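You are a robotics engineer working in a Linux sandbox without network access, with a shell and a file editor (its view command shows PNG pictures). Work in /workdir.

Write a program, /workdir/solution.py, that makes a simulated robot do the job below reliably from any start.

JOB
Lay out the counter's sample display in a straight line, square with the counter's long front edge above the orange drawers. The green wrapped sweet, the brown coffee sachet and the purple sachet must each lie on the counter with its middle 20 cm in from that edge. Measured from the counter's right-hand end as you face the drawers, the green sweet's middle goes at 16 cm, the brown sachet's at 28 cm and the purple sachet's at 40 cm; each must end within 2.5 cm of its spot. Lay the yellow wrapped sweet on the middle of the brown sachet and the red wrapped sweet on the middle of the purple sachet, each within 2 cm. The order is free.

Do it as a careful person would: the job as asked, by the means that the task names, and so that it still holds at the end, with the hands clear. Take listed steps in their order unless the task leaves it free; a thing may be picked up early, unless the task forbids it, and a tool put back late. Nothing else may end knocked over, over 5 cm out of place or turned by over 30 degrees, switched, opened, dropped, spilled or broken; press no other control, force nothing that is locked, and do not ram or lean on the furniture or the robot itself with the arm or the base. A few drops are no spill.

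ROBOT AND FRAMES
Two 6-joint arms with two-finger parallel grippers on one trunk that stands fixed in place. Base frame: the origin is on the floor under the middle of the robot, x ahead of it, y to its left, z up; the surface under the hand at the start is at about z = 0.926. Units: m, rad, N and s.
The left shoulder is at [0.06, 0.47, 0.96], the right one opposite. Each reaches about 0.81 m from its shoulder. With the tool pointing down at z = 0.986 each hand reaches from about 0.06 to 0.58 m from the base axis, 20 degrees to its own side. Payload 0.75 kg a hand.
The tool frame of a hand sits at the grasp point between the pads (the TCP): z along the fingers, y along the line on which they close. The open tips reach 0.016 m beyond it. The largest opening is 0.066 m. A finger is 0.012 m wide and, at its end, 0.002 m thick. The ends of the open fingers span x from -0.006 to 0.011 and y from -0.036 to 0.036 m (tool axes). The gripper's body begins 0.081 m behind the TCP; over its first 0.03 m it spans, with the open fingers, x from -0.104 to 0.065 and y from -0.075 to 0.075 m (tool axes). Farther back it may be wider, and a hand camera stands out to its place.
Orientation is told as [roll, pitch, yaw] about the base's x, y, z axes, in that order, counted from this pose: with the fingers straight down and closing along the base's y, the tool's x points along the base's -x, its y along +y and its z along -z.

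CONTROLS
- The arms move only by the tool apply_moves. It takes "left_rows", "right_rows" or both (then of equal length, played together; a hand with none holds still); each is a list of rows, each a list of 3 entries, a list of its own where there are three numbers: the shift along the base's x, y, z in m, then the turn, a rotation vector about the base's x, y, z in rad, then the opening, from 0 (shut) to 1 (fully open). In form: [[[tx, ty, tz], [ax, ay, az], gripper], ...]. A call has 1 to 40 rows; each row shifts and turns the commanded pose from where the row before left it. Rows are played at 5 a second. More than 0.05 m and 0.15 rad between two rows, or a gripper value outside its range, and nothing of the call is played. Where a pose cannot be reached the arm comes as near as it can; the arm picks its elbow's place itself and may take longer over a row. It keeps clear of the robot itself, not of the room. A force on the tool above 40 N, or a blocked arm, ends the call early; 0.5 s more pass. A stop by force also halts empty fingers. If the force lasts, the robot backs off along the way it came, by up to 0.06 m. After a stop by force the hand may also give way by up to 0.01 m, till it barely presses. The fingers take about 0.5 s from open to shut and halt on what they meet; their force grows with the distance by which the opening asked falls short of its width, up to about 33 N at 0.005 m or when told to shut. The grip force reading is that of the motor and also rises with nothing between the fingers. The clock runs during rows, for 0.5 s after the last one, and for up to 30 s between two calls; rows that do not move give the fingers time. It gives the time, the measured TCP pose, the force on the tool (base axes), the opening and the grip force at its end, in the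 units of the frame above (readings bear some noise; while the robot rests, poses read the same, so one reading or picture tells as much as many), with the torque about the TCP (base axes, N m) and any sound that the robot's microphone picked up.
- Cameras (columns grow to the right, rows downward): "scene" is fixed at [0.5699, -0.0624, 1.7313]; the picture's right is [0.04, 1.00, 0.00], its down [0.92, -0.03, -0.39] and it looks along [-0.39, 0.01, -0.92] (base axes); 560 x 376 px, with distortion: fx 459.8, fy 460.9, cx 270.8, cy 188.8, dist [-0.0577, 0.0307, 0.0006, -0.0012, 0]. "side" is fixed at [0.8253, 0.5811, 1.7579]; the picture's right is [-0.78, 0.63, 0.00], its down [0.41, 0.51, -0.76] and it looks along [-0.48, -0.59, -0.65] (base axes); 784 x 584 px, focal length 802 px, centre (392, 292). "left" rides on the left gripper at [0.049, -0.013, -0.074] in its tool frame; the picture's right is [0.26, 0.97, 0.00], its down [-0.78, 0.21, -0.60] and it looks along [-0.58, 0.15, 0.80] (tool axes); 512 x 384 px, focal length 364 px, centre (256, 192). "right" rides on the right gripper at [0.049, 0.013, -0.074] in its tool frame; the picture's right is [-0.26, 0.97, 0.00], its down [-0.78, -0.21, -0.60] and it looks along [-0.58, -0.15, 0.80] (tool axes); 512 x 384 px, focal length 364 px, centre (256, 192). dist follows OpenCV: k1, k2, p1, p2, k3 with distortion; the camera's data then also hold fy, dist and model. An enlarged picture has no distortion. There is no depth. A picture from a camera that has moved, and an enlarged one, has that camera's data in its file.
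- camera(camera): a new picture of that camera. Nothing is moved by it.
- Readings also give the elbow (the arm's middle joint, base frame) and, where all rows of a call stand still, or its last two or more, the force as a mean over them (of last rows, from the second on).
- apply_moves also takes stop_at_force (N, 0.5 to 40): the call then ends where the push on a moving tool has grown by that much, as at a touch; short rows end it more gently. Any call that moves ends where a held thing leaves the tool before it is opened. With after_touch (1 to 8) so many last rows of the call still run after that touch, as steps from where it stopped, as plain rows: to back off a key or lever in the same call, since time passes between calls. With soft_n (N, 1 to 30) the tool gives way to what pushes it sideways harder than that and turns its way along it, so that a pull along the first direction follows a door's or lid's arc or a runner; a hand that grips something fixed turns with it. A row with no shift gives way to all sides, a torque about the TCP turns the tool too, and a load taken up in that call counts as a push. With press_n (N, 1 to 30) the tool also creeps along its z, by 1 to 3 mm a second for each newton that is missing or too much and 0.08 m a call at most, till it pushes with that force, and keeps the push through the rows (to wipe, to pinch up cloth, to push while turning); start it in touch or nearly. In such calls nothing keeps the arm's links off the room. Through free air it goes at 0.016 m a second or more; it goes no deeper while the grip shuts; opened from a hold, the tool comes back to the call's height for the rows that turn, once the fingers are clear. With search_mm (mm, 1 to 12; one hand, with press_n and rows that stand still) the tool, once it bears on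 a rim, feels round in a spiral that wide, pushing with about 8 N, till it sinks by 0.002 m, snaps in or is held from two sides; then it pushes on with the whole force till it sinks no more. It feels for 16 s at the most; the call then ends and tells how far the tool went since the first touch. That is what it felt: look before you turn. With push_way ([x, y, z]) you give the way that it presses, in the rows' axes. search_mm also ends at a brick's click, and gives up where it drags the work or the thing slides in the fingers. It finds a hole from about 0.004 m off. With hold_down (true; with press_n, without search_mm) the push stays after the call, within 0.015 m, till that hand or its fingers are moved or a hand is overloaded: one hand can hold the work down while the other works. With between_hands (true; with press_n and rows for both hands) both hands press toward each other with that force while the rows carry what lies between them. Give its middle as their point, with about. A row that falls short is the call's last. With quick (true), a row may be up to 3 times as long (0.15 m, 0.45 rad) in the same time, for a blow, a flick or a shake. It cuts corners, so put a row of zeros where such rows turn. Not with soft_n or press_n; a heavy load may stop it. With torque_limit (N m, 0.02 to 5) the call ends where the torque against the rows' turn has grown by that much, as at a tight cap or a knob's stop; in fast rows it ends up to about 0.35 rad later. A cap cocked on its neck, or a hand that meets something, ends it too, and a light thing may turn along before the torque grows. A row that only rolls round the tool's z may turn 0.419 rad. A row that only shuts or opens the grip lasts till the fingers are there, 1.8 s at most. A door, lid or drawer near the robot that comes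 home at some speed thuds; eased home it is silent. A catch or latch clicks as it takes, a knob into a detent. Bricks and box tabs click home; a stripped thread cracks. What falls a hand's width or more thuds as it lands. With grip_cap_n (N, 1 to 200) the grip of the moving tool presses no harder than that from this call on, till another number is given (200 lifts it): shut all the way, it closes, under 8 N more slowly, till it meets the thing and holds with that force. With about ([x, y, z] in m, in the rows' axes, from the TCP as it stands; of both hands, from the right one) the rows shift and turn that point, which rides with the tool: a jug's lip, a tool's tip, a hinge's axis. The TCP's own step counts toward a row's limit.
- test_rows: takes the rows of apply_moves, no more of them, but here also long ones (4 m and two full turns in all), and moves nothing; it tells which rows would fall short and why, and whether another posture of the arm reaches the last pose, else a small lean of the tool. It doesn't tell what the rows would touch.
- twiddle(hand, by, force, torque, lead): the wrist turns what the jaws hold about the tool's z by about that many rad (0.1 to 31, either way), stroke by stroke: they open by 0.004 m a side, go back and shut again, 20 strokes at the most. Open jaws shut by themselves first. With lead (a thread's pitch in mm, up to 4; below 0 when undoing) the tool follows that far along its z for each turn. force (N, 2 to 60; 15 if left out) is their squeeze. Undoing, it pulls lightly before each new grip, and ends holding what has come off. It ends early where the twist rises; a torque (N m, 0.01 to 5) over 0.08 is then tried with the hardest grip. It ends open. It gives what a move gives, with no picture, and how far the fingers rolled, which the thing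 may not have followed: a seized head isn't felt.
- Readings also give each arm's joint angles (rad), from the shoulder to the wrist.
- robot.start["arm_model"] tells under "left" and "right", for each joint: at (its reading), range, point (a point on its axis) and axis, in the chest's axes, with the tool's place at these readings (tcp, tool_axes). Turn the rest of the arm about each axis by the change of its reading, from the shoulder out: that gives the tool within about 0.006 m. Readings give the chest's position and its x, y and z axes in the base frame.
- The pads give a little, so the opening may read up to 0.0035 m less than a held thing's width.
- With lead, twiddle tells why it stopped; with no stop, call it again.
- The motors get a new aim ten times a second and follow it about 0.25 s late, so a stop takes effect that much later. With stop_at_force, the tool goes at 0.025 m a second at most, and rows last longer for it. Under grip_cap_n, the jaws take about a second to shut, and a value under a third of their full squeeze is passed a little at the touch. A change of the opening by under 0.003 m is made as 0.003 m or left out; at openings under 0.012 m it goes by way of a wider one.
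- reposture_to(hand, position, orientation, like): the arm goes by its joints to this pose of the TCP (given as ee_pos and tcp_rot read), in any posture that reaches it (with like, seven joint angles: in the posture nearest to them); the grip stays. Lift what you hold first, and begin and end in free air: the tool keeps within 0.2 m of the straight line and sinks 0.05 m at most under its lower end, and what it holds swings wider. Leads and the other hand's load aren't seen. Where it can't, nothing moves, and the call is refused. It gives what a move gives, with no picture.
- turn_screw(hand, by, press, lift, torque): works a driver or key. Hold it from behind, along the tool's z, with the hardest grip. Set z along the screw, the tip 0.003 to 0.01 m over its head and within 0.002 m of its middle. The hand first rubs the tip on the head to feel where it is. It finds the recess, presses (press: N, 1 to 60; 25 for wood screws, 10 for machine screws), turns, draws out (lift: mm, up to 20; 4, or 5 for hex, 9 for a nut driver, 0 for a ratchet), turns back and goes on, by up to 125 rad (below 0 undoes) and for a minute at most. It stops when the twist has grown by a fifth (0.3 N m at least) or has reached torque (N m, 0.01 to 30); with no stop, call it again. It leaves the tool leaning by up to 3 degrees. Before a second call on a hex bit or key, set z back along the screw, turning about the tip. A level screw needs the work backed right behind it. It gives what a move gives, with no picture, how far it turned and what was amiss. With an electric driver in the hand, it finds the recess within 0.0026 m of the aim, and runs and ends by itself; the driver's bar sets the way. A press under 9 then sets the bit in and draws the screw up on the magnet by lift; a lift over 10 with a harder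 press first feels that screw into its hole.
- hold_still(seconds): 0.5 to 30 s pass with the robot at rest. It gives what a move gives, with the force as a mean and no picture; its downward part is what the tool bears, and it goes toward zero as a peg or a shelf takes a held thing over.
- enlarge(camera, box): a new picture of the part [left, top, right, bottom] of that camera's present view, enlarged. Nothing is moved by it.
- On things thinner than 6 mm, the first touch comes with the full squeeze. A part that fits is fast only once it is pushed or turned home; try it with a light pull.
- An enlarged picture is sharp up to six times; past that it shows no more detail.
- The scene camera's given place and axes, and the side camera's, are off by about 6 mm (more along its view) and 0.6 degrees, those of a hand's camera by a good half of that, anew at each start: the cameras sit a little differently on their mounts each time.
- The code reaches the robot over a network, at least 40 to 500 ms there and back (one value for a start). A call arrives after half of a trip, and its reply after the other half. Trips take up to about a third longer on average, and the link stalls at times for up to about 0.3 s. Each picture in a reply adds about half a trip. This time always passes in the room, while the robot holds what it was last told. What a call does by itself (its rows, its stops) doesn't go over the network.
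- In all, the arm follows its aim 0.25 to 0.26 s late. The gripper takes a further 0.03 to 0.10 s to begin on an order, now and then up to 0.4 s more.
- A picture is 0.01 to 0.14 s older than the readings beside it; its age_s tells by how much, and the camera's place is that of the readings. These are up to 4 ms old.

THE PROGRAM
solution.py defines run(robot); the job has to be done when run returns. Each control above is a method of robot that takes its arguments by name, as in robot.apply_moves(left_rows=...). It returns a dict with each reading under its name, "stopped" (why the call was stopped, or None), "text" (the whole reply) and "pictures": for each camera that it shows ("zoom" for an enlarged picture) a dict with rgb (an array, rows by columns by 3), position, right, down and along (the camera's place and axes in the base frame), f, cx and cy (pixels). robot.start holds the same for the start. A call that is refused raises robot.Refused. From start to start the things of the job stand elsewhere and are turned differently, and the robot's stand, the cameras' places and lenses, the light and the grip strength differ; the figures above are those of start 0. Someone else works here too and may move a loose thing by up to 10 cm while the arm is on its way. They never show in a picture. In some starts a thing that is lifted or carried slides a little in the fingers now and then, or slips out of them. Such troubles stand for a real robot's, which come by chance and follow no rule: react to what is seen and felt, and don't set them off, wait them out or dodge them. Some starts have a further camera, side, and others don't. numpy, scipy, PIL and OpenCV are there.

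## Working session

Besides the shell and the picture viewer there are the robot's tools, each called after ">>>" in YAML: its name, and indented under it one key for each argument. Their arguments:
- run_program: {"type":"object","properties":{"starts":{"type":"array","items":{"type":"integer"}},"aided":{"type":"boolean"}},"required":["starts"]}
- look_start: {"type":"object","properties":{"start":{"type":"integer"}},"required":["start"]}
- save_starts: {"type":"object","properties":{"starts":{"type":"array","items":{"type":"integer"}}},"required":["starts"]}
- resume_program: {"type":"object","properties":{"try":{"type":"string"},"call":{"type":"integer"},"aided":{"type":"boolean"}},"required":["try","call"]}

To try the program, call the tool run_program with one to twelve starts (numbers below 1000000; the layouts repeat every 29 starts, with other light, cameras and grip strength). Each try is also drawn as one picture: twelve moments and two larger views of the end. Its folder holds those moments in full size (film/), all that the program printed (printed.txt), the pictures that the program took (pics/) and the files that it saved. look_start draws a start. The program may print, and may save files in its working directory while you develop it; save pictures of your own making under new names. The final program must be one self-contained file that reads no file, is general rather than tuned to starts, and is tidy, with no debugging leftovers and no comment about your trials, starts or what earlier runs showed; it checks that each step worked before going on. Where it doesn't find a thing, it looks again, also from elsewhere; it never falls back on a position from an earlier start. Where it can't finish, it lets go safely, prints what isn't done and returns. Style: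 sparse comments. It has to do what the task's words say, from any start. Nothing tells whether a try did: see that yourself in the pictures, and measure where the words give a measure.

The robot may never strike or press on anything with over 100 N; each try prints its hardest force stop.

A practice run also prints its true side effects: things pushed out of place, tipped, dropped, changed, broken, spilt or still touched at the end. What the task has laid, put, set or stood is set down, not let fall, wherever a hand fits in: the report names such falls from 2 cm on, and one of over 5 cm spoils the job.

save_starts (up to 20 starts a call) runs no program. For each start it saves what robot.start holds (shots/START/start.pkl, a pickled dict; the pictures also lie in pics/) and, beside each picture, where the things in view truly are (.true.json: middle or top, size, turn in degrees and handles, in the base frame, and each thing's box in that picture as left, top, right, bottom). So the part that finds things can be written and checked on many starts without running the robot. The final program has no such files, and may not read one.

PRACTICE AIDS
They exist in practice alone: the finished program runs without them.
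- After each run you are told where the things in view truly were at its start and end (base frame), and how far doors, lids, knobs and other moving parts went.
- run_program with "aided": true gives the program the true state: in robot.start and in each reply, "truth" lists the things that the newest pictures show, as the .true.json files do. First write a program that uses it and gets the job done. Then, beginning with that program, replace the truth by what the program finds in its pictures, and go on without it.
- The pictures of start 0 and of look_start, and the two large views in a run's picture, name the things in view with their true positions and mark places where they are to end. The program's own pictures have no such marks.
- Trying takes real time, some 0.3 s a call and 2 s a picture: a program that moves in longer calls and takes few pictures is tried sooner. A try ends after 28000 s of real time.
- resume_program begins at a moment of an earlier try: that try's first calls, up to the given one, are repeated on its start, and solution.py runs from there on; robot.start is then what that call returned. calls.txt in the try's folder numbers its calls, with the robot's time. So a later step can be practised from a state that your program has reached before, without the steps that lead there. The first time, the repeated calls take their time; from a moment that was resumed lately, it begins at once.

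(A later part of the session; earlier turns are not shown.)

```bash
        return View(self.robot.camera(camera=self.side)["pictures"][self.side])

    def calibrate_mount(self):
        """Finds the camera's true place on the hand from the open fingertips against the floor."""
        for yaw in (2.2, 1.7):
            self.move(np.array([0.10, 0.76 * self.outward, TOP + 0.21]), tool_axes(yaw * self.outward), 0.04)
            mount, contrast = fit_mount(self.picture(), self.nominal_mount, self.mount_axes, self.width)
            if contrast > 0.25:
                self.mount = mount
                return

    def look(self, counter):
        """Takes a picture and corrects the pose by it; tells also whether the map was recognised."""
        view = self.picture()
        axes = view.axes.T @ self.mount_axes
        position = view.position - axes @ self.nominal_mount
        view.position, view.axes = self.mount, self.mount_axes
        for side in (-1, 1):
            outline = finger_outline(side, self.width, 0.06)
            corners = view.pixels(np.r_[outline, outline * [1, 2, 1] * [[1], [0], [0], [0], [1]] + [[0], [1], [1], [1], [0]] * outline])
            cv2.fillConvexPoly(view.clear, cv2.convexHull(corners.astype(np.int32)), 0)
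        view.clear = shrink(view.clear, 7).astype(np.float32)

        def place(error):
            true_axes = turn(error[3:]) @ axes
            view.position, view.axes = position + error[:3] + true_axes @ self.mount, self.mount_axes @ true_axes.T
            return view

        error = register(place, counter, self.error, self.placed)
        if error is not None:
            self.error, self.placed = error, True
        return place(self.error), error is not None


def fit_mount(view, nominal, mount_axes, opening):
    """Camera position in tool axes that lays the fingers' outlines on their silhouettes."""
    view.position, view.axes = nominal, mount_axes
    points, normals = [], []
    for side in (-1, 1):
        outline = finger_outline(side, opening, 0.018)
        for k, count in enumerate((16, 3, 12, 16)):
            points.append(outline[k] + (np.arange(count)[:, None] + 0.5) / count * (outline[k + 1] - outline[k]))
            du, dv = np.diff(view.pixels(outline[k:k + 2]), axis=0)[0]
            normals.append(np.tile(side * np.array([-dv, du]) / np.hypot(du, dv), (count, 1)))
    points, normals = np.concatenate(points), np.concatenate(normals)
    brightness = view.rgb.max(2) / np.percentile(view.rgb.max(2), 75)
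    shift, contrast = np.zeros(3), 0.0
    for span, count, sigma in ((0.012, 25, 2.5), (0.0015, 13, 1.0)):
        image = blur(brightness, sigma)
        shifts = shift + np.array(list(itertools.product(np.linspace(-span, span, count), repeat=3)))
        pixels = view.pixels(points - shifts[:, None])
        scores = (sample(image, (pixels + 1.5 * sigma * normals)[..., ::-1])
                  - sample(image, (pixels - 1.5 * sigma * normals)[..., ::-1])).mean(1)
        shift, contrast = shifts[scores.argmax()], scores.max()
    return nominal + shift, contrast


def register(place, counter, prior, trusted):
    """The pose error with which a hand camera's speckle fits the map, or None."""
    spread = np.repeat([0.004, 0.02] if trusted else [0.012, 0.06], 3)
    attempts = [(0.0, 16)] * trusted + [(yaw, 55) for yaw in (0.0, 0.07, -0.07)]
    for yaw, reach in attempts:
        error = prior + [0, 0, 0, 0, 0, yaw]
        view = place(error)
        window = Window(view.ground(view.centre * [1, 0.9]), 0.17)
        for stage, (half, reach) in enumerate(((20, reach), (16, 8), (14, 4))):
            view = place(error)
            rgb, seen = view.from_above(window)
            usable = shrink(seen & is_stone(rgb) & counter.holds(window.xy, 0.0), 5)
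            here, there, score = match_patches(counter.speckle, speckle(rgb, usable), usable, window, half, reach)
            keep = score > 0.12
            if stage == 0 and len(here) >= 10:
                inliers = cv2.estimateAffine2D(here / CELL, there / CELL, ransacReprojThreshold=2.0, maxIters=5000)[1]
                keep = inliers[:, 0] > 0
            if keep.sum() < 10:
                break
            pixels = view.pixels(np.c_[here[keep], np.full(keep.sum(), TOP)])
            fit = least_squares(lambda e: np.r_[(place(e).ground(pixels)[:, :2] - there[keep]).ravel() / CELL,
                                                (e - prior) / spread], error, loss="cauchy", x_scale=0.01)
            error = fit.x
        else:
            close = np.hypot(*fit.fun[:-6].reshape(-1, 2).T) < 0.8
            if close.sum() >= max(14, 0.5 * len(here)) and np.abs((error - prior) / spread).max() < 5:
                return error
    return None


# The job

def finger_room(shape):
    return shape.length + 0.02, shape.opening + 0.03


class Job:
    def __init__(self, robot):
        self.robot = robot
        self.arms = [Arm(robot, "right"), Arm(robot, "left")]
        self.counter = None
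        self.poses = {}
        self.tries = dict.fromkeys(THINGS, 0)

    def prepare(self):
        for arm in self.arms:
            arm.rest()
            arm.feel_play()
            arm.calibrate_mount()
        cameras = ["scene", "scene"] + ["side"] * ("side" in self.robot.start["pictures"])
        for camera, rows in zip(cameras, (2, 3, 2)):
            views = enlarged_tiles(self.robot, camera, rows, 4)
            try:
                self.counter = Counter(views)
            except Setback:
                continue
            self.poses = self.counter.find(views, THINGS)
            self.counter.note_clutter(self.poses)
            return
        raise Setback("the counter's edges were not found")

    def missing(self):
        return [thing for thing in THINGS if thing not in self.poses]

    def survey(self):
        """Looks the counter over, with more cameras for whatever the first does not show."""
        for arm in self.arms:
            arm.rest()
        self.poses = self.counter.find(enlarged_tiles(self.robot, "scene", 1, 3), THINGS)
        if self.missing() and "side" in self.robot.start["pictures"]:
            self.poses.update(self.counter.find(enlarged_tiles(self.robot, "side", 1, 3), self.missing()))
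        for arm in self.arms:
            for y, yaw in ((0.36, 0.0), (0.2, 0.0), (0.12, -0.9), (0.3, 1.3)):
                if self.missing():
                    arm.move(np.array([0.26, y * arm.outward, TOP + 0.17]), tool_axes(yaw * arm.outward), 0.04)
                    self.poses.update(self.counter.find([arm.look(self.counter)[0]], self.missing()))
            arm.rest()

    def goal(self, thing):
        if thing.base is None:
            return self.counter.spot(FROM_FRONT, thing.from_end)
        return self.poses.get(thing.base)

    def touching(self, thing, pose, size):
        return [other for other, place in self.poses.items()
                if other is not thing and overlap(pose, size, place, other.shape[:2])]

    def floor(self, thing, pose):
        """Height above the counter of what a thing at this pose lies on."""
        under = self.touching(thing, pose, (0.01, 0.01))
        return SACHET.height if thing.shape is SWEET and any(other.shape is SACHET for other in under) else 0.0

    def in_place(self, thing, strict=True):
        goal, pose = self.goal(thing), self.poses.get(thing)
        if goal is None or pose is None:
            return False
        miss = np.linalg.norm(pose[:2] - goal[:2])
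        if thing.base is not None:
            return miss < (0.009 if strict and self.tries[thing] < 4 else 0.016)
        covered = any(other.base is thing for other in self.touching(thing, pose, (0.02, 0.02)))
        if strict and self.tries[thing] < 4 and not covered:
            return miss < 0.011 and abs(axis_angle(pose[2] - goal[2])) < 0.25
        return miss < 0.019

    def pose_cost(self, arm, xy, yaw, lean, roll):
        axes = tool_axes(yaw, lean, roll)
        position = pinch_position(xy, 0.0, axes)
        stretch = arm.stretch(position + 0.03 * UP, axes)
        if stretch > 0.975:
            return np.inf
        body = position + BODY_CORNERS @ axes.T
        brushes = self.counter.cluttered(body[body[:, 2] < TOP + CLUTTER_HEIGHT]).any()
        blind = not self.counter.holds(xy[:2] + 0.12 * heading(yaw), 0.0)
        return (max(stretch - 0.9, 0) / 0.05) ** 2 + lean + 6 * abs(roll) + 20 * brushes + blind

    def plan(self, thing, pose, goal):
        """The easiest way for one arm to take a thing from the pose to the goal, or None."""
        yaws = [yaw for yaw in pose[2] + np.pi * np.arange(-1, 2) if abs(yaw) < 1.8]
        best = None
        for arm, lean in itertools.product(self.arms, np.radians([0, 10, 18, 25, 31])):
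            pick, yaw = min((self.pose_cost(arm, pose, yaw, lean, 0.0), yaw) for yaw in yaws)
            if np.isfinite(pick):
                put, roll = min((self.pose_cost(arm, goal, goal[2], lean, roll), roll)
                                for roll in np.radians([0, 5, -5, 9, -9]))
                if np.isfinite(put) and (best is None or pick + put < best.cost):
                    best = Plan(pick + put, arm, yaw, lean, roll, goal)
        return best

    def plan_stopover(self, thing):
        """A move to a free place from which the thing's spot can be reached, or None."""
        pose = self.poses[thing]
        final = self.counter.spot(FROM_FRONT, (thing.base or thing).from_end)
        spots = [(self.goal(other), other.shape) for other in THINGS if other.base is None]
        room = finger_room(thing.shape)
        best, least = None, np.inf
        for from_front, from_end in itertools.product(np.arange(0.065, 0.16, 0.02), np.arange(0.06, 0.75, 0.025)):
            place = self.counter.spot(from_front, from_end)
            if (self.touching(thing, place, room) or self.counter.cluttered(place)
                    or np.linalg.norm(place[:2] - pose[:2]) < 0.03
                    or any(overlap(place, thing.shape[:2], spot, finger_room(shape)) for spot, shape in spots)):
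                continue
            first = self.plan(thing, pose, place)
            second = first and self.plan(thing, place, final)
            if second:
                cost = first.cost + second.cost + 2 * np.linalg.norm(place[:2] - pose[:2])
                if cost < least:
                    best, least = first, cost
        return best

    def hindrances(self, thing):
        """Things that lie on this one or where the fingers have to go."""
        pose = self.poses[thing]
        if thing.shape is SWEET and self.floor(thing, pose):
            return []
        near = self.touching(thing, pose, (0.016, thing.shape.opening + 0.008))
        on_top = self.touching(thing, pose, (0.07, 0.045)) if thing.shape is SACHET else []
        return near + [other for other in on_top if other.shape is SWEET]

    def next_move(self):
        """The thing to move next and its plan, or None."""
        waiting = [thing for thing in THINGS if thing in self.poses and not self.in_place(thing)
                   and (thing.base is None or self.in_place(thing.base)) and self.tries[thing] < 9]
        in_the_way = []
        for thing in waiting:
            goal = self.goal(thing)
            blockers = self.hindrances(thing) + [other for other in self.touching(thing, goal, finger_room(thing.shape))
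                                                 if other is not thing.base]
            in_the_way += blockers
            if not blockers:
                plan = self.plan(thing, self.poses[thing], goal)
                if plan is None or plan.cost > 5:
                    plan = self.plan_stopover(thing) or plan
                if plan:
                    return thing, plan
        for thing in sorted(in_the_way, key=lambda other: len(self.hindrances(other))):
            plan = self.plan_stopover(thing) if self.tries[thing] < 9 else None
            if plan:
                return thing, plan
        return None

    def sight(self, arm, thing, pose, floor):
        """Where the hand's camera sees the thing near this pose, or None."""
        view, _ = arm.look(self.counter)
        return self.counter.find([view], [thing], Window(pose, 0.085), floor).get(thing)

    def get_bearings(self, arm, position, axes):
        """Recognises the map from over a position or, failing that, from farther in and higher."""
        nearer = position + [0.0, 0.06 * np.sign(-position[1]), 0.03]
        for place in (position, nearer, np.array([0.28, 0.14 * arm.outward, TOP + 0.12])):
            if arm.stretch(place, axes) < 0.98:
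                arm.move(place, axes)
                if arm.look(self.counter)[1]:
                    return
        if not arm.placed:
            raise Setback(f"the {arm.side} hand's camera does not recognise the counter")

    def pick(self, thing, plan):
        arm, shape, pose = plan.arm, thing.shape, self.poses[thing]
        floor = self.floor(thing, pose)
        yaw = plan.pick_yaw
        axes = tool_axes(yaw, plan.lean)

        def aim(tip_height, back=0.0):
            return pinch_position(pose[:2] - back * heading(yaw), floor + tip_height, axes)

        arm.opening = shape.opening
        back = 0.03 + 0.08 * plan.lean
        self.get_bearings(arm, aim(0.06, back), axes)
        for tip_height, back in ((0.04, back / 2), (shape.height + 0.008, 0.0), (shape.height + 0.004, 0.0)):
            arm.settle(aim(tip_height, back), axes, 0.004)
            seen = self.sight(arm, thing, pose, floor)
            if seen is None or np.linalg.norm(seen[:2] - pose[:2]) > 0.02 or abs(axis_angle(seen[2] - yaw)) > 0.35:
                raise Setback(f"the {thing.name} is not where it was")
            pose, yaw = seen, yaw + axis_angle(seen[2] - yaw)
            axes = tool_axes(yaw, plan.lean)
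        across = heading(yaw + np.pi / 2)
        for _ in range(4):
            if abs((aim(0.0) - arm.position)[:2] @ across) < 0.0015:
                break
            arm.move(aim(shape.height + 0.003), axes, 0.006)
        if arm.lower(aim(shape.tip_height), axes) > 0.004:
            raise Setback(f"the fingers do not get down beside the {thing.name}")
        height = arm.tip_height - floor
        arm.set_grip(0.0, 8, grip_cap_n=shape.grip_force)
        if not shape.width - 0.010 < arm.width < shape.width + 0.006:
            raise Setback(f"the fingers did not close on the {thing.name}")
        arm.load = thing
        return height

    def check_load(self, arm):
        if arm.width < arm.load.shape.width - 0.012:
            thing, arm.load = arm.load, None
            raise Setback(f"the {thing.name} slipped out")

    def put(self, thing, plan, grip_height):
        arm, goal = plan.arm, plan.goal
        floor = self.floor(thing, goal)
        others = [other.shape.height + self.floor(other, pose) for other, pose in self.poses.items() if other is not thing]
        carry_height = max(others, default=0.0) + 0.015
        arm.rise(carry_height, 0.008)
        self.check_load(arm)
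        axes = tool_axes(goal[2], plan.lean, plan.roll)
        arm.move(pinch_position(goal, carry_height, axes), axes, 0.018)
        self.check_load(arm)

        view, _ = arm.look(self.counter)
        pinch = arm.position + arm.axes @ PINCH
        held = self.counter.find([view], [thing], Window(pinch, 0.07), arm.tip_height - grip_height).get(thing)
        if held is not None:
            slid = np.clip((held[:2] - pinch[:2]) @ heading(goal[2]), -0.03, 0.03)
            goal = np.r_[goal[:2] - slid * heading(goal[2]), goal[2]]
        arm.settle(pinch_position(goal, floor + 0.012, axes), axes, 0.003)
        self.check_load(arm)
        arm.lower(pinch_position(goal, floor + grip_height, axes), axes)
        self.let_go(arm)

    def let_go(self, arm):
        thing, arm.load = arm.load, None
        arm.set_grip(thing.shape.opening, 4)
        arm.rise(0.035, 0.008)

    def withdraw(self, arm):
        """Sets down whatever the hand still holds and lifts it clear."""
        if arm.load is not None and arm.width > arm.load.shape.width - 0.012:
            pinch = np.r_[(arm.position + arm.axes @ PINCH)[:2], 0.0]
            tip_height = self.floor(arm.load, pinch) + arm.load.shape.tip_height
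            try:
                arm.lower(arm.position + UP * (tip_height - arm.tip_height), arm.axes)
            except Setback:
                pass
            self.let_go(arm)
        arm.load = None
        if arm.opening == 0.0:
            arm.set_grip(min(arm.width + 0.016, FULL_OPENING), 3)
        arm.rise(0.07)

    def recover(self):
        for arm in self.arms:
            for _ in range(3):
                try:
                    self.withdraw(arm)
                    arm.rest()
                    break
                except (Setback, self.robot.Refused):
                    continue

    def work(self):
        self.prepare()
        fresh, idle = not self.missing(), 0
        for _ in range(40):
            try:
                if not fresh:
                    self.survey()
                fresh = False
                if all(self.in_place(thing) for thing in THINGS):
                    return
                move = self.next_move()
                if move is None:
                    idle += 1
                    if idle == 2:
                        return
                    continue
                thing, plan = move
                self.tries[thing] += 1
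                self.put(thing, plan, self.pick(thing, plan))
            except (Setback, self.robot.Refused) as setback:
                print("Looking again:", setback)
                self.recover()


def run(robot):
    job = Job(robot)
    try:
        job.work()
    except (Setback, robot.Refused) as setback:
        print("Stopped:", setback)
    finally:
        job.recover()
    left = [thing.name for thing in THINGS if job.counter is None or not job.in_place(thing, strict=False)]
    print("Not done: " + ", ".join(left) if left else "The display is laid out.")
E
cat > dev/offl.py <<'E'
import sys,time,pickle; sys.path.insert(0,'/workdir'); sys.path.insert(0,'/workdir/dev')
from main import *
import main
from tab import things
np.set_printoptions(precision=1,suppress=True,linewidth=200)
def corner_true(s):
    c=min(t['centre'] for t in things(s%29) if t['name']=='calamansi')
    return np.array([round(c[0]-0.346,2),round(c[1]-0.335,2)])
if __name__=='__main__':
 for run,ss in (('006',[0, 3, 5, 6, 8, 9, 10, 11, 12, 13, 14, 21]),('005',[1,2,7,4])):
  for s in ss:
    L=pickle.load(open(f'runs/{run}_start{s}/log.pkl','rb')); t=time.time()
    V=[View(o['pictures']['zoom']) for n,k,o in L if n=='enlarge']
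    C=Counter(V); t1=time.time(); P=C.find(V,THINGS); t2=time.time()
    T=np.array([t['centre'][:2] for t in things(s) if 'sachet' in t['name'] or 'polv' in t['name']])-corner_true(s)
    E=[]
    for th,p in P.items():
        l=(p[:2]-C.corner)@C.axes.T; e=l-T[np.linalg.norm(T-l,axis=1).argmin()]; E.append(f"{th.name[:1]} {e[0]*1000:.0f},{e[1]*1000:.0f},{np.degrees(p[2]-C.yaw):.0f}")
    print(s,(C.corner-corner_true(s))*1000,'%.1f'%np.degrees(C.yaw),' | '.join(E),'t %.1f %.1f'%(t1-t,t2-t1))
E
python3 dev/offl.py
```

```text
0 [ 0.7 -2. ] -0.1 p 15,8,88 | g -3,3,89 | r -3,-2,89 | y -4,-0,88 t 1.5 1.5
3 [5.5 9.1] 0.7 g 3,-7,88 | r 1,-6,89 | y 2,-6,-91 t 1.5 1.5
5 [ -2.1 -12. ] -0.2 g -4,-4,89 | r -4,-4,89 | y -4,-4,88 t 1.4 1.5
6 [ 5.2 17. ] 0.2 g -2,-1,89 | r -2,-2,89 | y -2,-1,89 t 1.4 1.5
8 [-2.8 10. ] 0.0 g -3,-7,90 | r -4,-5,90 | y -4,-6,89 t 1.4 1.5
9 [3. 0.] -0.0 g -2,-3,89 | r -1,-5,90 | y -2,-4,89 t 1.5 1.5
10 [6.1 2. ] 0.4 g -3,-6,-90 | r -3,-6,90 | y -4,-6,-90 t 1.5 1.5
11 [14.5 -6.7] 0.6 g -3,-4,89 | r -1,-7,89 | y -2,-5,89 t 1.5 1.5
12 [16.2 -7. ] 0.2 g -2,-3,90 | r -1,-5,90 | y -3,-4,88 t 1.5 1.5
13 [ 5.2 16. ] 0.2 g -2,-5,90 | r -2,-6,90 | y -3,-6,89 t 1.4 1.5
14 [-1.5  8. ] -0.3 g -3,-6,89 | r -3,-7,90 | y -3,-6,88 t 1.5 1.5
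21 [19.  18.7] 0.1 g -4,-7,90 | r -3,-6,90 | y -4,-7,89 t 1.5 1.5
1 [11.  7.] -0.0 g -2,-3,89 | r -3,-4,90 | y -2,-5,90 t 2.6 2.1
2 [-6.5  7. ] -0.3 g 0,-2,89 | r 1,-4,90 | y 1,-3,90 t 2.4 2.1
7 [7.5 7. ] -0.3 g -2,-0,89 | r -3,-3,89 | y -2,-2,90 t 2.3 2.0
4 [20.7  4.1] 0.4 g 0,-6,90 | r -1,-6,-90 | y 0,-6,-90 t 2.4 2.1
```

```bash
cd /workdir && wc -l main.py && cat main.py
```

```text
906 main.py
"""Lays out the sample display on the counter.

The scene camera gives a top view of the counter: its corner, the five things and a map of
the stone's speckle. Matching a hand camera's picture to that map tells where the fingers
truly are. One thing is moved at a time, and the counter is looked over after each move.
"""
import itertools
from collections import namedtuple

import cv2
import numpy as np
from scipy.ndimage import map_coordinates
from scipy.optimize import least_squares, minimize
from scipy.spatial.transform import Rotation

TOP = 0.926
CELL = 0.001
MAP_ORIGIN = np.array([0.08, -0.62])
MAP_SHAPE = (620, 1240)

UP = np.array([0.0, 0.0, 1.0])
FINGERS_DOWN = np.diag([-1.0, 1.0, -1.0])
FULL_OPENING = 0.066
PINCH = np.array([0.003, 0.0, 0.012])
TIP_CORNERS = np.array(list(itertools.product((-0.003, 0.009), (-0.033, 0.033), (0.016,))))
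BODY_CORNERS = np.array(list(itertools.product((-0.104, -0.02, 0.07), (-0.075, 0.0, 0.075), (-0.075,))))
CLUTTER_HEIGHT = 0.088

Shape = namedtuple("Shape", "length width height opening grip_force tip_height")
SACHET = Shape(0.088, 0.056, 0.009, 0.066, 5.0, 0.0015)
SWEET = Shape(0.075, 0.026, 0.013, 0.042, 4.0, 0.0025)

Thing = namedtuple("Thing", "name shape hues saturation from_end base")
BROWN = Thing("brown sachet", SACHET, (11, 32), 0.38, 0.28, None)
PURPLE = Thing("purple sachet", SACHET, (245, 295), 0.33, 0.40, None)
GREEN = Thing("green sweet", SWEET, (112, 160), 0.50, 0.16, None)
RED = Thing("red sweet", SWEET, (-22, 9), 0.48, None, PURPLE)
YELLOW = Thing("yellow sweet", SWEET, (33, 60), 0.55, None, BROWN)
THINGS = (BROWN, PURPLE, GREEN, RED, YELLOW)
FROM_FRONT = 0.20

Plan = namedtuple("Plan", "cost arm pick_yaw lean roll goal")


class Setback(Exception):
    """A step did not work; the counter has to be looked over again."""


# Geometry

def turn(rotvec):
    return Rotation.from_rotvec(rotvec).as_matrix()


def turn_between(start, end):
    return Rotation.from_matrix(end @ start.T).as_rotvec()


def heading(yaw):
    return np.array([np.cos(yaw), np.sin(yaw)])


def axis_angle(angle):
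    return (angle + np.pi / 2) % np.pi - np.pi / 2


def tool_axes(yaw, lean=0.0, roll=0.0):
    return turn([0, 0, yaw]) @ turn([0, -lean, 0]) @ turn([roll, 0, 0]) @ FINGERS_DOWN


def pinch_position(xy, tip_height, axes):
    """TCP position that puts the pinch over xy, with the lowest tip that far above the counter."""
    return np.r_[xy[:2] - (axes @ PINCH)[:2], TOP + tip_height - (TIP_CORNERS @ axes[2]).min()]


def overlap(pose_a, size_a, pose_b, size_b):
    boxes = [((1000 * p[0], 1000 * p[1]), (1000 * s[0], 1000 * s[1]), np.degrees(p[2]))
             for p, s in ((pose_a, size_a), (pose_b, size_b))]
    return cv2.rotatedRectangleIntersection(*boxes)[0] != cv2.INTERSECT_NONE


def finger_outline(side, opening, length):
    """Outline of a finger near its end in tool axes, as a hand's camera sees it."""
    y = opening / 2
    return np.array([[0.0082 + 0.21 * length, side * (y + 0.0023 + 0.39 * length), 0.016 - length],
                     [0.0082, side * (y + 0.0023), 0.016],
                     [0.0082, side * y, 0.016],
                     [-0.002, side * y, 0.016],
                     [-0.002 - 0.15 * length, side * y, 0.016 - length]])


# Pictures

def blur(image, sigma):
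    return cv2.GaussianBlur(image.astype(np.float32), (0, 0), sigma)


def shrink(mask, size):
    return cv2.erode(mask.astype(np.uint8), np.ones((size, size), np.uint8)) > 0


def grow(mask, size):
    return cv2.dilate(mask.astype(np.uint8), np.ones((size, size), np.uint8)) > 0


def sample(image, cells):
    return map_coordinates(image, np.moveaxis(cells, -1, 0), order=1)


class Window:
    """A rectangle of map cells; rows run along x, columns along y."""

    def __init__(self, middle=None, half=None):
        low, high = np.zeros(2, int), np.array(MAP_SHAPE)
        if middle is not None:
            low = np.clip((middle[:2] - half - MAP_ORIGIN) / CELL, 0, high - 64).astype(int)
            high = np.clip((middle[:2] + half - MAP_ORIGIN) / CELL, low + 64, high).astype(int)
        self.low = low
        self.origin = MAP_ORIGIN + CELL * low
        self.xy = self.origin + CELL * np.moveaxis(np.indices(high - low), 0, -1)

    def cells(self, xy):
        return (xy - self.origin) / CELL

    def points(self, z):
        return np.dstack([self.xy, np.full(self.xy.shape[:2], z)])


class View:
    """A picture with its camera; clear marks the pixels that no finger hides."""

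    def __init__(self, picture):
        self.f = picture["f"]
        self.centre = np.array([picture["cx"], picture["cy"]]) - 0.5
        self.position = np.array(picture["position"], float)
        self.axes = np.array([picture["right"], picture["down"], picture["along"]], float)
        self.rgb = np.asarray(picture["rgb"], np.float32)
        if picture.get("dist") is not None:
            cx, cy = self.centre
            lens = np.array([[self.f, 0, cx], [0, picture.get("fy", self.f), cy], [0, 0, 1]])
            ideal = np.array([[self.f, 0, cx], [0, self.f, cy], [0, 0, 1]])
            self.rgb = cv2.undistort(self.rgb, lens, np.array(picture["dist"], float), None, ideal)
        self.clear = np.ones(self.rgb.shape[:2], np.float32)

    def pixels(self, points):
        local = (points - self.position) @ self.axes.T
        return self.centre + self.f * local[..., :2] / np.maximum(local[..., 2:], 1e-3)

    def ground(self, pixels, z=TOP):
        rays = self.axes[2] + ((pixels - self.centre) / self.f) @ self.axes[:2]
        return self.position + rays * (z - self.position[2]) / np.minimum(rays[..., 2:], -0.05)

    def from_above(self, window, z=TOP):
        """The picture laid onto a level plane, and which cells of it are seen."""
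        points = window.points(z)
        pixels = self.pixels(points).astype(np.float32)
        rgb = cv2.remap(blur(self.rgb, 0.6), pixels, None, cv2.INTER_LINEAR)
        seen = cv2.remap(self.clear, pixels, None, cv2.INTER_LINEAR) > 0.99
        rays = points - self.position
        return rgb, seen & (np.hypot(rays[..., 0], rays[..., 1]) < -2.4 * rays[..., 2])


def is_stone(rgb):
    smooth = blur(rgb, 1.2)
    high, low = smooth.max(2), smooth.min(2)
    return (high - low < 0.3 * high + 6) & (high < 200)


def speckle(rgb, usable):
    weight = usable.astype(np.float32)

    def local_mean(image, sigma):
        return blur(image * weight, sigma) / (blur(weight, sigma) + 1e-4)

    grey = np.log(rgb.mean(2) + 10)
    detail = (local_mean(grey, 0.8) - local_mean(grey, 5)) * weight
    return (detail / np.sqrt(local_mean(detail ** 2, 6) + 1e-5)).clip(-2.5, 2.5)


def balanced_hsv(rgb, usable):
    """Hue, saturation and value with the counter's stone as grey of value 1."""
    stone = usable & is_stone(rgb)
    grey = np.median(rgb[stone], 0) + 1 if stone.sum() > 500 else np.full(3, 45.0)
    return cv2.cvtColor((rgb / grey).astype(np.float32), cv2.COLOR_RGB2HSV)


def likeness(hsv, thing):
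    low, high = thing.hues
    off_hue = np.abs((hsv[..., 0] - (low + high) / 2 + 180) % 360 - 180)
    return ((((high - low) / 2 - off_hue) / 4 + 0.5).clip(0, 1)
            * ((hsv[..., 1] - thing.saturation) / 0.16 + 0.5).clip(0, 1)
            * ((hsv[..., 2] - 0.55) / 0.4).clip(0, 1)).astype(np.float32)


def stencil(shape, along, across):
    """1 on the thing's coloured outline, -1 on a band around it."""
    along, across = np.abs(along), np.abs(across)
    if shape is SACHET:
        beyond = np.maximum(along - 0.0385, across - 0.0262 - 1.2 * along ** 2)
    else:
        body = (np.hypot(along / 0.018, across / 0.0135) - 1) * 0.0145
        beyond = np.minimum(body, np.maximum(along - 0.037, across - 0.002 - 0.25 * (along - 0.02).clip(0)))
    return np.where(beyond < 0, 1.0, np.where(beyond < 0.005, -1.0, 0.0)).astype(np.float32)


def fit_outline(shape, colour, seen, window):
    """Pose (x, y, yaw of the long axis) of the outline that fits the colour best, or None."""
    evidence = (colour - 0.3) * seen
    coarse = blur(evidence, 1.5)[::2, ::2]
    u, v = 2 * CELL * (np.indices((57, 57)) - 28)
    best, pose = -np.inf, None
    for yaw in np.radians(np.arange(-90, 90, 10)):
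        c, s = heading(yaw)
        score = cv2.filter2D(coarse, -1, stencil(shape, c * u + s * v, c * v - s * u), borderType=cv2.BORDER_CONSTANT)
        i, j = np.unravel_index(score.argmax(), score.shape)
        if score[i, j] > best:
            best, pose = score[i, j], np.r_[window.xy[2 * i, 2 * j], yaw]

    u, v = CELL * (np.indices((100, 80)).reshape(2, -1) - [[49.5], [39.5]])
    sign = stencil(shape, u, v)
    u, v, sign = u[sign != 0], v[sign != 0], sign[sign != 0]

    def under(image, pose):
        c, s = heading(pose[2])
        return sample(image, window.cells(pose[:2] + np.c_[c * u - s * v, s * u + c * v]))

    fine = blur(evidence, 1.0)
    simplex = pose + np.r_[np.zeros((1, 3)), np.diag([0.002, 0.002, 0.08])]
    pose = minimize(lambda p: -under(fine, p) @ sign, pose, method="Nelder-Mead",
                    options={"initial_simplex": simplex, "xatol": 2e-4, "fatol": 0.5}).x
    visible, shown = under(seen.astype(np.float32), pose) > 0.5, under(colour, pose)
    inside, around = shown[visible & (sign > 0)], shown[visible & (sign < 0)]
    if len(inside) < 0.45 * (sign > 0).sum() or len(around) < 0.25 * (sign < 0).sum():
        return None
    if inside.mean() - around.mean() < (0.33 if shape is SACHET else 0.45):
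        return None
    return np.r_[pose[:2], axis_angle(pose[2])]


def match_patches(reference, image, usable, window, half, reach):
    """Places in the image, where their speckle lies in the reference, and how well it fits."""
    margin = half + reach
    reference = np.pad(reference, margin)
    image = np.pad(image, half)
    cover = cv2.blur(usable.astype(np.float32), (2 * half + 1,) * 2, borderType=cv2.BORDER_CONSTANT)
    found = []
    for i, j in 10 * np.argwhere(cover[::10, ::10] > 0.55):
        row, column = window.low + (i, j)
        score = cv2.matchTemplate(reference[row:row + 2 * margin + 1, column:column + 2 * margin + 1],
                                  image[i:i + 2 * half + 1, j:j + 2 * half + 1], cv2.TM_CCORR)
        a, b = np.unravel_index(score.argmax(), score.shape)
        if min(a, b) > 0 and max(a, b) < 2 * reach:
            peaks = np.array([score[a - 1:a + 2, b], score[a, b - 1:b + 2]])
            shift = np.array([a, b]) - reach + (peaks @ [1, 0, -1]) / (2 * (peaks @ [1, -2, 1]) - 1e-6)
            found.append([*window.xy[i, j], *(window.xy[i, j] + CELL * shift), score[a, b] / (2 * half + 1) ** 2])
    found = np.array(found).reshape(-1, 5)
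    return found[:, :2], found[:, 2:4], found[:, 4]


# The counter

def enlarged_tiles(robot, camera, rows, columns):
    whole = View(robot.start["pictures"][camera])
    size = whole.rgb.shape[1::-1]
    xs, ys = np.linspace(0.17, 0.63, rows + 1), np.linspace(-0.48, 0.52, columns + 1)
    views = []
    for i, j in itertools.product(range(rows), range(columns)):
        corners = itertools.product(xs[i:i + 2] + [-0.015, 0.015], ys[j:j + 2] + [-0.015, 0.015], [TOP])
        pixels = whole.pixels(np.array(list(corners)))
        low, high = pixels.min(0).clip(0, size), pixels.max(0).clip(0, size)
        if (high - low).min() > 20:
            reply = robot.enlarge(camera=camera, box=[int(v) for v in (*low, *high)])
            views.append(View(reply["pictures"]["zoom"]))
    return views


def blend(layers, masks):
    weight = sum(mask.astype(np.float32) for mask in masks)
    return sum(layer * mask for layer, mask in zip(layers, masks)) / np.maximum(weight, 1), weight > 0


def find_corner(tops, window):
    """The counter's front right corner and the yaw of the way in from its front edge, or None."""
    masks = [shrink(seen, 9) for _, seen in tops]
    slopes = [np.array([np.gradient(blur(np.log(rgb[..., c] + 12), 1.3)) for c in range(3)]) for rgb, _ in tops]
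    slope, seen = blend(slopes, masks)
    seen = seen.astype(np.float32)

    def lines(yaw, inward, sideways):
        u, v = np.meshgrid(inward, sideways, indexing="ij")
        c, s = heading(yaw)
        return window.cells(np.dstack([c * u - s * v, s * u + c * v]))

    # The right-hand end: a long step from the bright floor to the dark stone.
    darkening = (-slope[:, 1].mean(0)).clip(0, 0.2)
    sideways, yaws = np.arange(-0.52, -0.08, CELL), np.radians(np.arange(-15, 15.1, 0.25))
    votes = np.array([sample(darkening, lines(yaw, np.arange(0.26, 0.56, 0.004), sideways)).mean(0) for yaw in yaws])
    k, j = np.unravel_index(blur(votes, 1.0).argmax(), votes.shape)
    if votes[k, j] < 0.04:
        return None
    end_yaw, end = yaws[k], sideways[j]

    # The front edge: the innermost line that runs on for most of the way from that end.
    inward, yaws = np.arange(0.14, 0.42, CELL), end_yaw + np.radians(np.arange(-2, 2.1, 0.2))
    support = []
    for yaw in yaws:
        cells = lines(yaw, inward, end + 0.02 + 0.002 * np.arange(16 * 20))
        step = np.array([sample(slope[c, 0], cells).reshape(-1, 16, 20).mean(2) for c in range(3)])
        step = np.abs(step).max(0) + 2 * np.abs(step[0] - step[2])
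        whole = sample(seen, cells).reshape(-1, 16, 20).min(2) > 0.5
        support.append([np.percentile(s[w], 35) if w.sum() >= 6 else 0.0 for s, w in zip(step, whole)])
    support = np.array(support)
    profile = support.max(0)
    clear = np.flatnonzero(profile > max(3.5 * np.median(profile[-80:]), 0.12 * profile.max()))
    if not len(clear):
        return None
    first = max(clear[-1] - 7, 0)
    i = first + profile[first:clear[-1] + 1].argmax()
    front_yaw = yaws[support[:, i].argmax()]
    normals = np.array([heading(front_yaw), heading(end_yaw + np.pi / 2)])
    return np.linalg.solve(normals, [inward[i], end]), front_yaw


class Counter:
    """The counter's corner, its speckle and what else stands on it."""

    def __init__(self, views):
        self.window = Window()
        tops = [view.from_above(self.window) for view in views]
        corner = find_corner(tops, self.window) if tops else None
        if corner is None:
            raise Setback("the counter's edges were not found")
        self.corner, self.yaw = corner
        self.axes = np.array([heading(self.yaw), heading(self.yaw + np.pi / 2)])
        surface = self.holds(self.window.xy, 0.006)
        stone = [shrink(seen & surface & is_stone(rgb), 7) for rgb, seen in tops]
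        self.speckle, _ = blend([speckle(rgb, usable) for (rgb, _), usable in zip(tops, stone)], stone)
        colours = [balanced_hsv(rgb, seen & surface) for rgb, seen in tops]
        odd = [(c[..., 2] > 3) | ((c[..., 1] > 0.4) & (c[..., 2] > 1.5)) for c in colours]
        self.clutter = shrink((blend(odd, [seen for _, seen in tops])[0] > 0.4) & surface, 3)

    def holds(self, xy, margin):
        return ((xy - self.corner) @ self.axes.T).min(-1) > margin

    def spot(self, from_front, from_end):
        return np.r_[self.corner + np.array([from_front, from_end]) @ self.axes, self.yaw]
< truncated lines 349-589 >
...sted):
    """The pose error with which a hand camera's speckle fits the map, or None."""
    spread = np.repeat([0.004, 0.02] if trusted else [0.012, 0.06], 3)
    attempts = [(0.0, 16)] * trusted + [(yaw, 55) for yaw in (0.0, 0.07, -0.07)]
    for yaw, reach in attempts:
        error = prior + [0, 0, 0, 0, 0, yaw]
        view = place(error)
        window = Window(view.ground(view.centre * [1, 0.9]), 0.17)
        for stage, (half, reach) in enumerate(((20, reach), (16, 8), (14, 4))):
            view = place(error)
            rgb, seen = view.from_above(window)
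            usable = shrink(seen & is_stone(rgb) & counter.holds(window.xy, 0.0), 5)
            here, there, score = match_patches(counter.speckle, speckle(rgb, usable), usable, window, half, reach)
            keep = score > 0.12
            if stage == 0 and len(here) >= 10:
                inliers = cv2.estimateAffine2D(here / CELL, there / CELL, ransacReprojThreshold=2.0, maxIters=5000)[1]
                keep = inliers[:, 0] > 0
            if keep.sum() < 10:
                break
            pixels = view.pixels(np.c_[here[keep], np.full(keep.sum(), TOP)])
            fit = least_squares(lambda e: np.r_[(place(e).ground(pixels)[:, :2] - there[keep]).ravel() / CELL,
                                                (e - prior) / spread], error, loss="cauchy", x_scale=0.01)
            error = fit.x
        else:
            close = np.hypot(*fit.fun[:-6].reshape(-1, 2).T) < 0.8
            if close.sum() >= max(14, 0.5 * len(here)) and np.abs((error - prior) / spread).max() < 5:
                return error
    return None


# The job

def finger_room(shape):
    return shape.length + 0.02, shape.opening + 0.03


class Job:
    def __init__(self, robot):
        self.robot = robot
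        self.arms = [Arm(robot, "right"), Arm(robot, "left")]
        self.counter = None
        self.poses = {}
        self.tries = dict.fromkeys(THINGS, 0)

    def prepare(self):
        for arm in self.arms:
            arm.rest()
            arm.feel_play()
            arm.calibrate_mount()
        cameras = ["scene", "scene"] + ["side"] * ("side" in self.robot.start["pictures"])
        for camera, rows in zip(cameras, (2, 3, 2)):
            views = enlarged_tiles(self.robot, camera, rows, 4)
            try:
                self.counter = Counter(views)
            except Setback:
                continue
            self.poses = self.counter.find(views, THINGS)
            self.counter.note_clutter(self.poses)
            return
        raise Setback("the counter's edges were not found")

    def missing(self):
        return [thing for thing in THINGS if thing not in self.poses]

    def survey(self):
        """Looks the counter over, with more cameras for whatever the first does not show."""
        for arm in self.arms:
            arm.rest()
        self.poses = self.counter.find(enlarged_tiles(self.robot, "scene", 1, 3), THINGS)
        if self.missing() and "side" in self.robot.start["pictures"]:
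            self.poses.update(self.counter.find(enlarged_tiles(self.robot, "side", 1, 3), self.missing()))
        for arm in self.arms:
            for y, yaw in ((0.36, 0.0), (0.2, 0.0), (0.12, -0.9), (0.3, 1.3)):
                if self.missing():
                    arm.move(np.array([0.26, y * arm.outward, TOP + 0.17]), tool_axes(yaw * arm.outward), 0.04)
                    self.poses.update(self.counter.find([arm.look(self.counter)[0]], self.missing()))
            arm.rest()

    def goal(self, thing):
        if thing.base is None:
            return self.counter.spot(FROM_FRONT, thing.from_end)
        return self.poses.get(thing.base)

    def touching(self, thing, pose, size):
        return [other for other, place in self.poses.items()
                if other is not thing and overlap(pose, size, place, other.shape[:2])]

    def floor(self, thing, pose):
        """Height above the counter of what a thing at this pose lies on."""
        under = self.touching(thing, pose, (0.01, 0.01))
        return SACHET.height if thing.shape is SWEET and any(other.shape is SACHET for other in under) else 0.0

    def in_place(self, thing, strict=True):
        goal, pose = self.goal(thing), self.poses.get(thing)
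        if goal is None or pose is None:
            return False
        miss = np.linalg.norm(pose[:2] - goal[:2])
        if thing.base is not None:
            return miss < (0.009 if strict and self.tries[thing] < 4 else 0.016)
        covered = any(other.base is thing for other in self.touching(thing, pose, (0.02, 0.02)))
        if strict and self.tries[thing] < 4 and not covered:
            return miss < 0.011 and abs(axis_angle(pose[2] - goal[2])) < 0.25
        return miss < 0.019

    def pose_cost(self, arm, xy, yaw, lean, roll):
        axes = tool_axes(yaw, lean, roll)
        position = pinch_position(xy, 0.0, axes)
        stretch = arm.stretch(position + 0.03 * UP, axes)
        if stretch > 0.975:
            return np.inf
        body = position + BODY_CORNERS @ axes.T
        brushes = self.counter.cluttered(body[body[:, 2] < TOP + CLUTTER_HEIGHT]).any()
        blind = not self.counter.holds(xy[:2] + 0.12 * heading(yaw), 0.0)
        return (max(stretch - 0.9, 0) / 0.05) ** 2 + lean + 6 * abs(roll) + 20 * brushes + blind

    def plan(self, thing, pose, goal):
        """The easiest way for one arm to take a thing from the pose to the goal, or None."""
        yaws = [yaw for yaw in pose[2] + np.pi * np.arange(-1, 2) if abs(yaw) < 1.8]
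        best = None
        for arm, lean in itertools.product(self.arms, np.radians([0, 10, 18, 25, 31])):
            pick, yaw = min((self.pose_cost(arm, pose, yaw, lean, 0.0), yaw) for yaw in yaws)
            if np.isfinite(pick):
                put, roll = min((self.pose_cost(arm, goal, goal[2], lean, roll), roll)
                                for roll in np.radians([0, 5, -5, 9, -9]))
                if np.isfinite(put) and (best is None or pick + put < best.cost):
                    best = Plan(pick + put, arm, yaw, lean, roll, goal)
        return best

    def plan_stopover(self, thing):
        """A move to a free place from which the thing's spot can be reached, or None."""
        pose = self.poses[thing]
        final = self.counter.spot(FROM_FRONT, (thing.base or thing).from_end)
        spots = [(self.goal(other), other.shape) for other in THINGS if other.base is None]
        room = finger_room(thing.shape)
        best, least = None, np.inf
        for from_front, from_end in itertools.product(np.arange(0.065, 0.16, 0.02), np.arange(0.06, 0.75, 0.025)):
            place = self.counter.spot(from_front, from_end)
            if (self.touching(thing, place, room) or self.counter.cluttered(place)
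                    or np.linalg.norm(place[:2] - pose[:2]) < 0.03
                    or any(overlap(place, thing.shape[:2], spot, finger_room(shape)) for spot, shape in spots)):
                continue
            first = self.plan(thing, pose, place)
            second = first and self.plan(thing, place, final)
            if second:
                cost = first.cost + second.cost + 2 * np.linalg.norm(place[:2] - pose[:2])
                if cost < least:
                    best, least = first, cost
        return best

    def hindrances(self, thing):
        """Things that lie on this one or where the fingers have to go."""
        pose = self.poses[thing]
        if thing.shape is SWEET and self.floor(thing, pose):
            return []
        near = self.touching(thing, pose, (0.016, thing.shape.opening + 0.008))
        on_top = self.touching(thing, pose, (0.07, 0.045)) if thing.shape is SACHET else []
        return near + [other for other in on_top if other.shape is SWEET]

    def next_move(self):
        """The thing to move next and its plan, or None."""
        waiting = [thing for thing in THINGS if thing in self.poses and not self.in_place(thing)
                   and (thing.base is None or self.in_place(thing.base)) and self.tries[thing] < 9]
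        in_the_way = []
        for thing in waiting:
            goal = self.goal(thing)
            blockers = self.hindrances(thing) + [other for other in self.touching(thing, goal, finger_room(thing.shape))
                                                 if other is not thing.base]
            in_the_way += blockers
            if not blockers:
                plan = self.plan(thing, self.poses[thing], goal)
                if plan is None or plan.cost > 5:
                    plan = self.plan_stopover(thing) or plan
                if plan:
                    return thing, plan
        for thing in sorted(in_the_way, key=lambda other: len(self.hindrances(other))):
            plan = self.plan_stopover(thing) if self.tries[thing] < 9 else None
            if plan:
                return thing, plan
        return None

    def sight(self, arm, thing, pose, floor):
        """Where the hand's camera sees the thing near this pose, or None."""
        view, _ = arm.look(self.counter)
        return self.counter.find([view], [thing], Window(pose, 0.085), floor).get(thing)

    def get_bearings(self, arm, position, axes):
        """Recognises the map from over a position or, failing that, from farther in and higher."""
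        nearer = position + [0.0, 0.06 * np.sign(-position[1]), 0.03]
        for place in (position, nearer, np.array([0.28, 0.14 * arm.outward, TOP + 0.12])):
            if arm.stretch(place, axes) < 0.98:
                arm.move(place, axes)
                if arm.look(self.counter)[1]:
                    return
        if not arm.placed:
            raise Setback(f"the {arm.side} hand's camera does not recognise the counter")

    def pick(self, thing, plan):
        arm, shape, pose = plan.arm, thing.shape, self.poses[thing]
        floor = self.floor(thing, pose)
        yaw = plan.pick_yaw
        axes = tool_axes(yaw, plan.lean)

        def aim(tip_height, back=0.0):
            return pinch_position(pose[:2] - back * heading(yaw), floor + tip_height, axes)

        arm.opening = shape.opening
        back = 0.03 + 0.08 * plan.lean
        self.get_bearings(arm, aim(0.06, back), axes)
        for tip_height, back in ((0.04, back / 2), (shape.height + 0.008, 0.0), (shape.height + 0.004, 0.0)):
            arm.settle(aim(tip_height, back), axes, 0.004)
            seen = self.sight(arm, thing, pose, floor)
            if seen is None or np.linalg.norm(seen[:2] - pose[:2]) > 0.02 or abs(axis_angle(seen[2] - yaw)) > 0.35:
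                raise Setback(f"the {thing.name} is not where it was")
            pose, yaw = seen, yaw + axis_angle(seen[2] - yaw)
            axes = tool_axes(yaw, plan.lean)
        across = heading(yaw + np.pi / 2)
        for _ in range(4):
            if abs((aim(0.0) - arm.position)[:2] @ across) < 0.0015:
                break
            arm.move(aim(shape.height + 0.003), axes, 0.006)
        if arm.lower(aim(shape.tip_height), axes) > 0.004:
            raise Setback(f"the fingers do not get down beside the {thing.name}")
        height = arm.tip_height - floor
        arm.set_grip(0.0, 8, grip_cap_n=shape.grip_force)
        if not shape.width - 0.010 < arm.width < shape.width + 0.006:
            raise Setback(f"the fingers did not close on the {thing.name}")
        arm.load = thing
        return height

    def check_load(self, arm):
        if arm.width < arm.load.shape.width - 0.012:
            thing, arm.load = arm.load, None
            raise Setback(f"the {thing.name} slipped out")

    def put(self, thing, plan, grip_height):
        arm, goal = plan.arm, plan.goal
        floor = self.floor(thing, goal)
        others = [other.shape.height + self.floor(other, pose) for other, pose in self.poses.items() if other is not thing]
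        carry_height = max(others, default=0.0) + 0.015
        arm.rise(carry_height, 0.008)
        self.check_load(arm)
        axes = tool_axes(goal[2], plan.lean, plan.roll)
        arm.move(pinch_position(goal, carry_height, axes), axes, 0.018)
        self.check_load(arm)

        view, _ = arm.look(self.counter)
        pinch = arm.position + arm.axes @ PINCH
        held = self.counter.find([view], [thing], Window(pinch, 0.07), arm.tip_height - grip_height).get(thing)
        if held is not None:
            slid = np.clip((held[:2] - pinch[:2]) @ heading(goal[2]), -0.03, 0.03)
            goal = np.r_[goal[:2] - slid * heading(goal[2]), goal[2]]
        arm.settle(pinch_position(goal, floor + 0.012, axes), axes, 0.003)
        self.check_load(arm)
        arm.lower(pinch_position(goal, floor + grip_height, axes), axes)
        self.let_go(arm)

    def let_go(self, arm):
        thing, arm.load = arm.load, None
        arm.set_grip(thing.shape.opening, 4)
        arm.rise(0.035, 0.008)

    def withdraw(self, arm):
        """Sets down whatever the hand still holds and lifts it clear."""
        if arm.load is not None and arm.width > arm.load.shape.width - 0.012:
            pinch = np.r_[(arm.position + arm.axes @ PINCH)[:2], 0.0]
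            tip_height = self.floor(arm.load, pinch) + arm.load.shape.tip_height
            try:
                arm.lower(arm.position + UP * (tip_height - arm.tip_height), arm.axes)
            except Setback:
                pass
            self.let_go(arm)
        arm.load = None
        if arm.opening == 0.0:
            arm.set_grip(min(arm.width + 0.016, FULL_OPENING), 3)
        arm.rise(0.07)

    def recover(self):
        for arm in self.arms:
            for _ in range(3):
                try:
                    self.withdraw(arm)
                    arm.rest()
                    break
                except (Setback, self.robot.Refused):
                    continue

    def work(self):
        self.prepare()
        fresh, idle = not self.missing(), 0
        for _ in range(40):
            try:
                if not fresh:
                    self.survey()
                fresh = False
                if all(self.in_place(thing) for thing in THINGS):
                    return
                move = self.next_move()
                if move is None:
                    idle += 1
                    if idle == 2:
                        return
                    continue
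                thing, plan = move
                self.tries[thing] += 1
                self.put(thing, plan, self.pick(thing, plan))
            except (Setback, self.robot.Refused) as setback:
                print("Looking again:", setback)
                self.recover()


def run(robot):
    job = Job(robot)
    try:
        job.work()
    except (Setback, robot.Refused) as setback:
        print("Stopped:", setback)
    finally:
        job.recover()
    left = [thing.name for thing in THINGS if job.counter is None or not job.in_place(thing, strict=False)]
    print("Not done: " + ", ".join(left) if left else "The display is laid out.")
```

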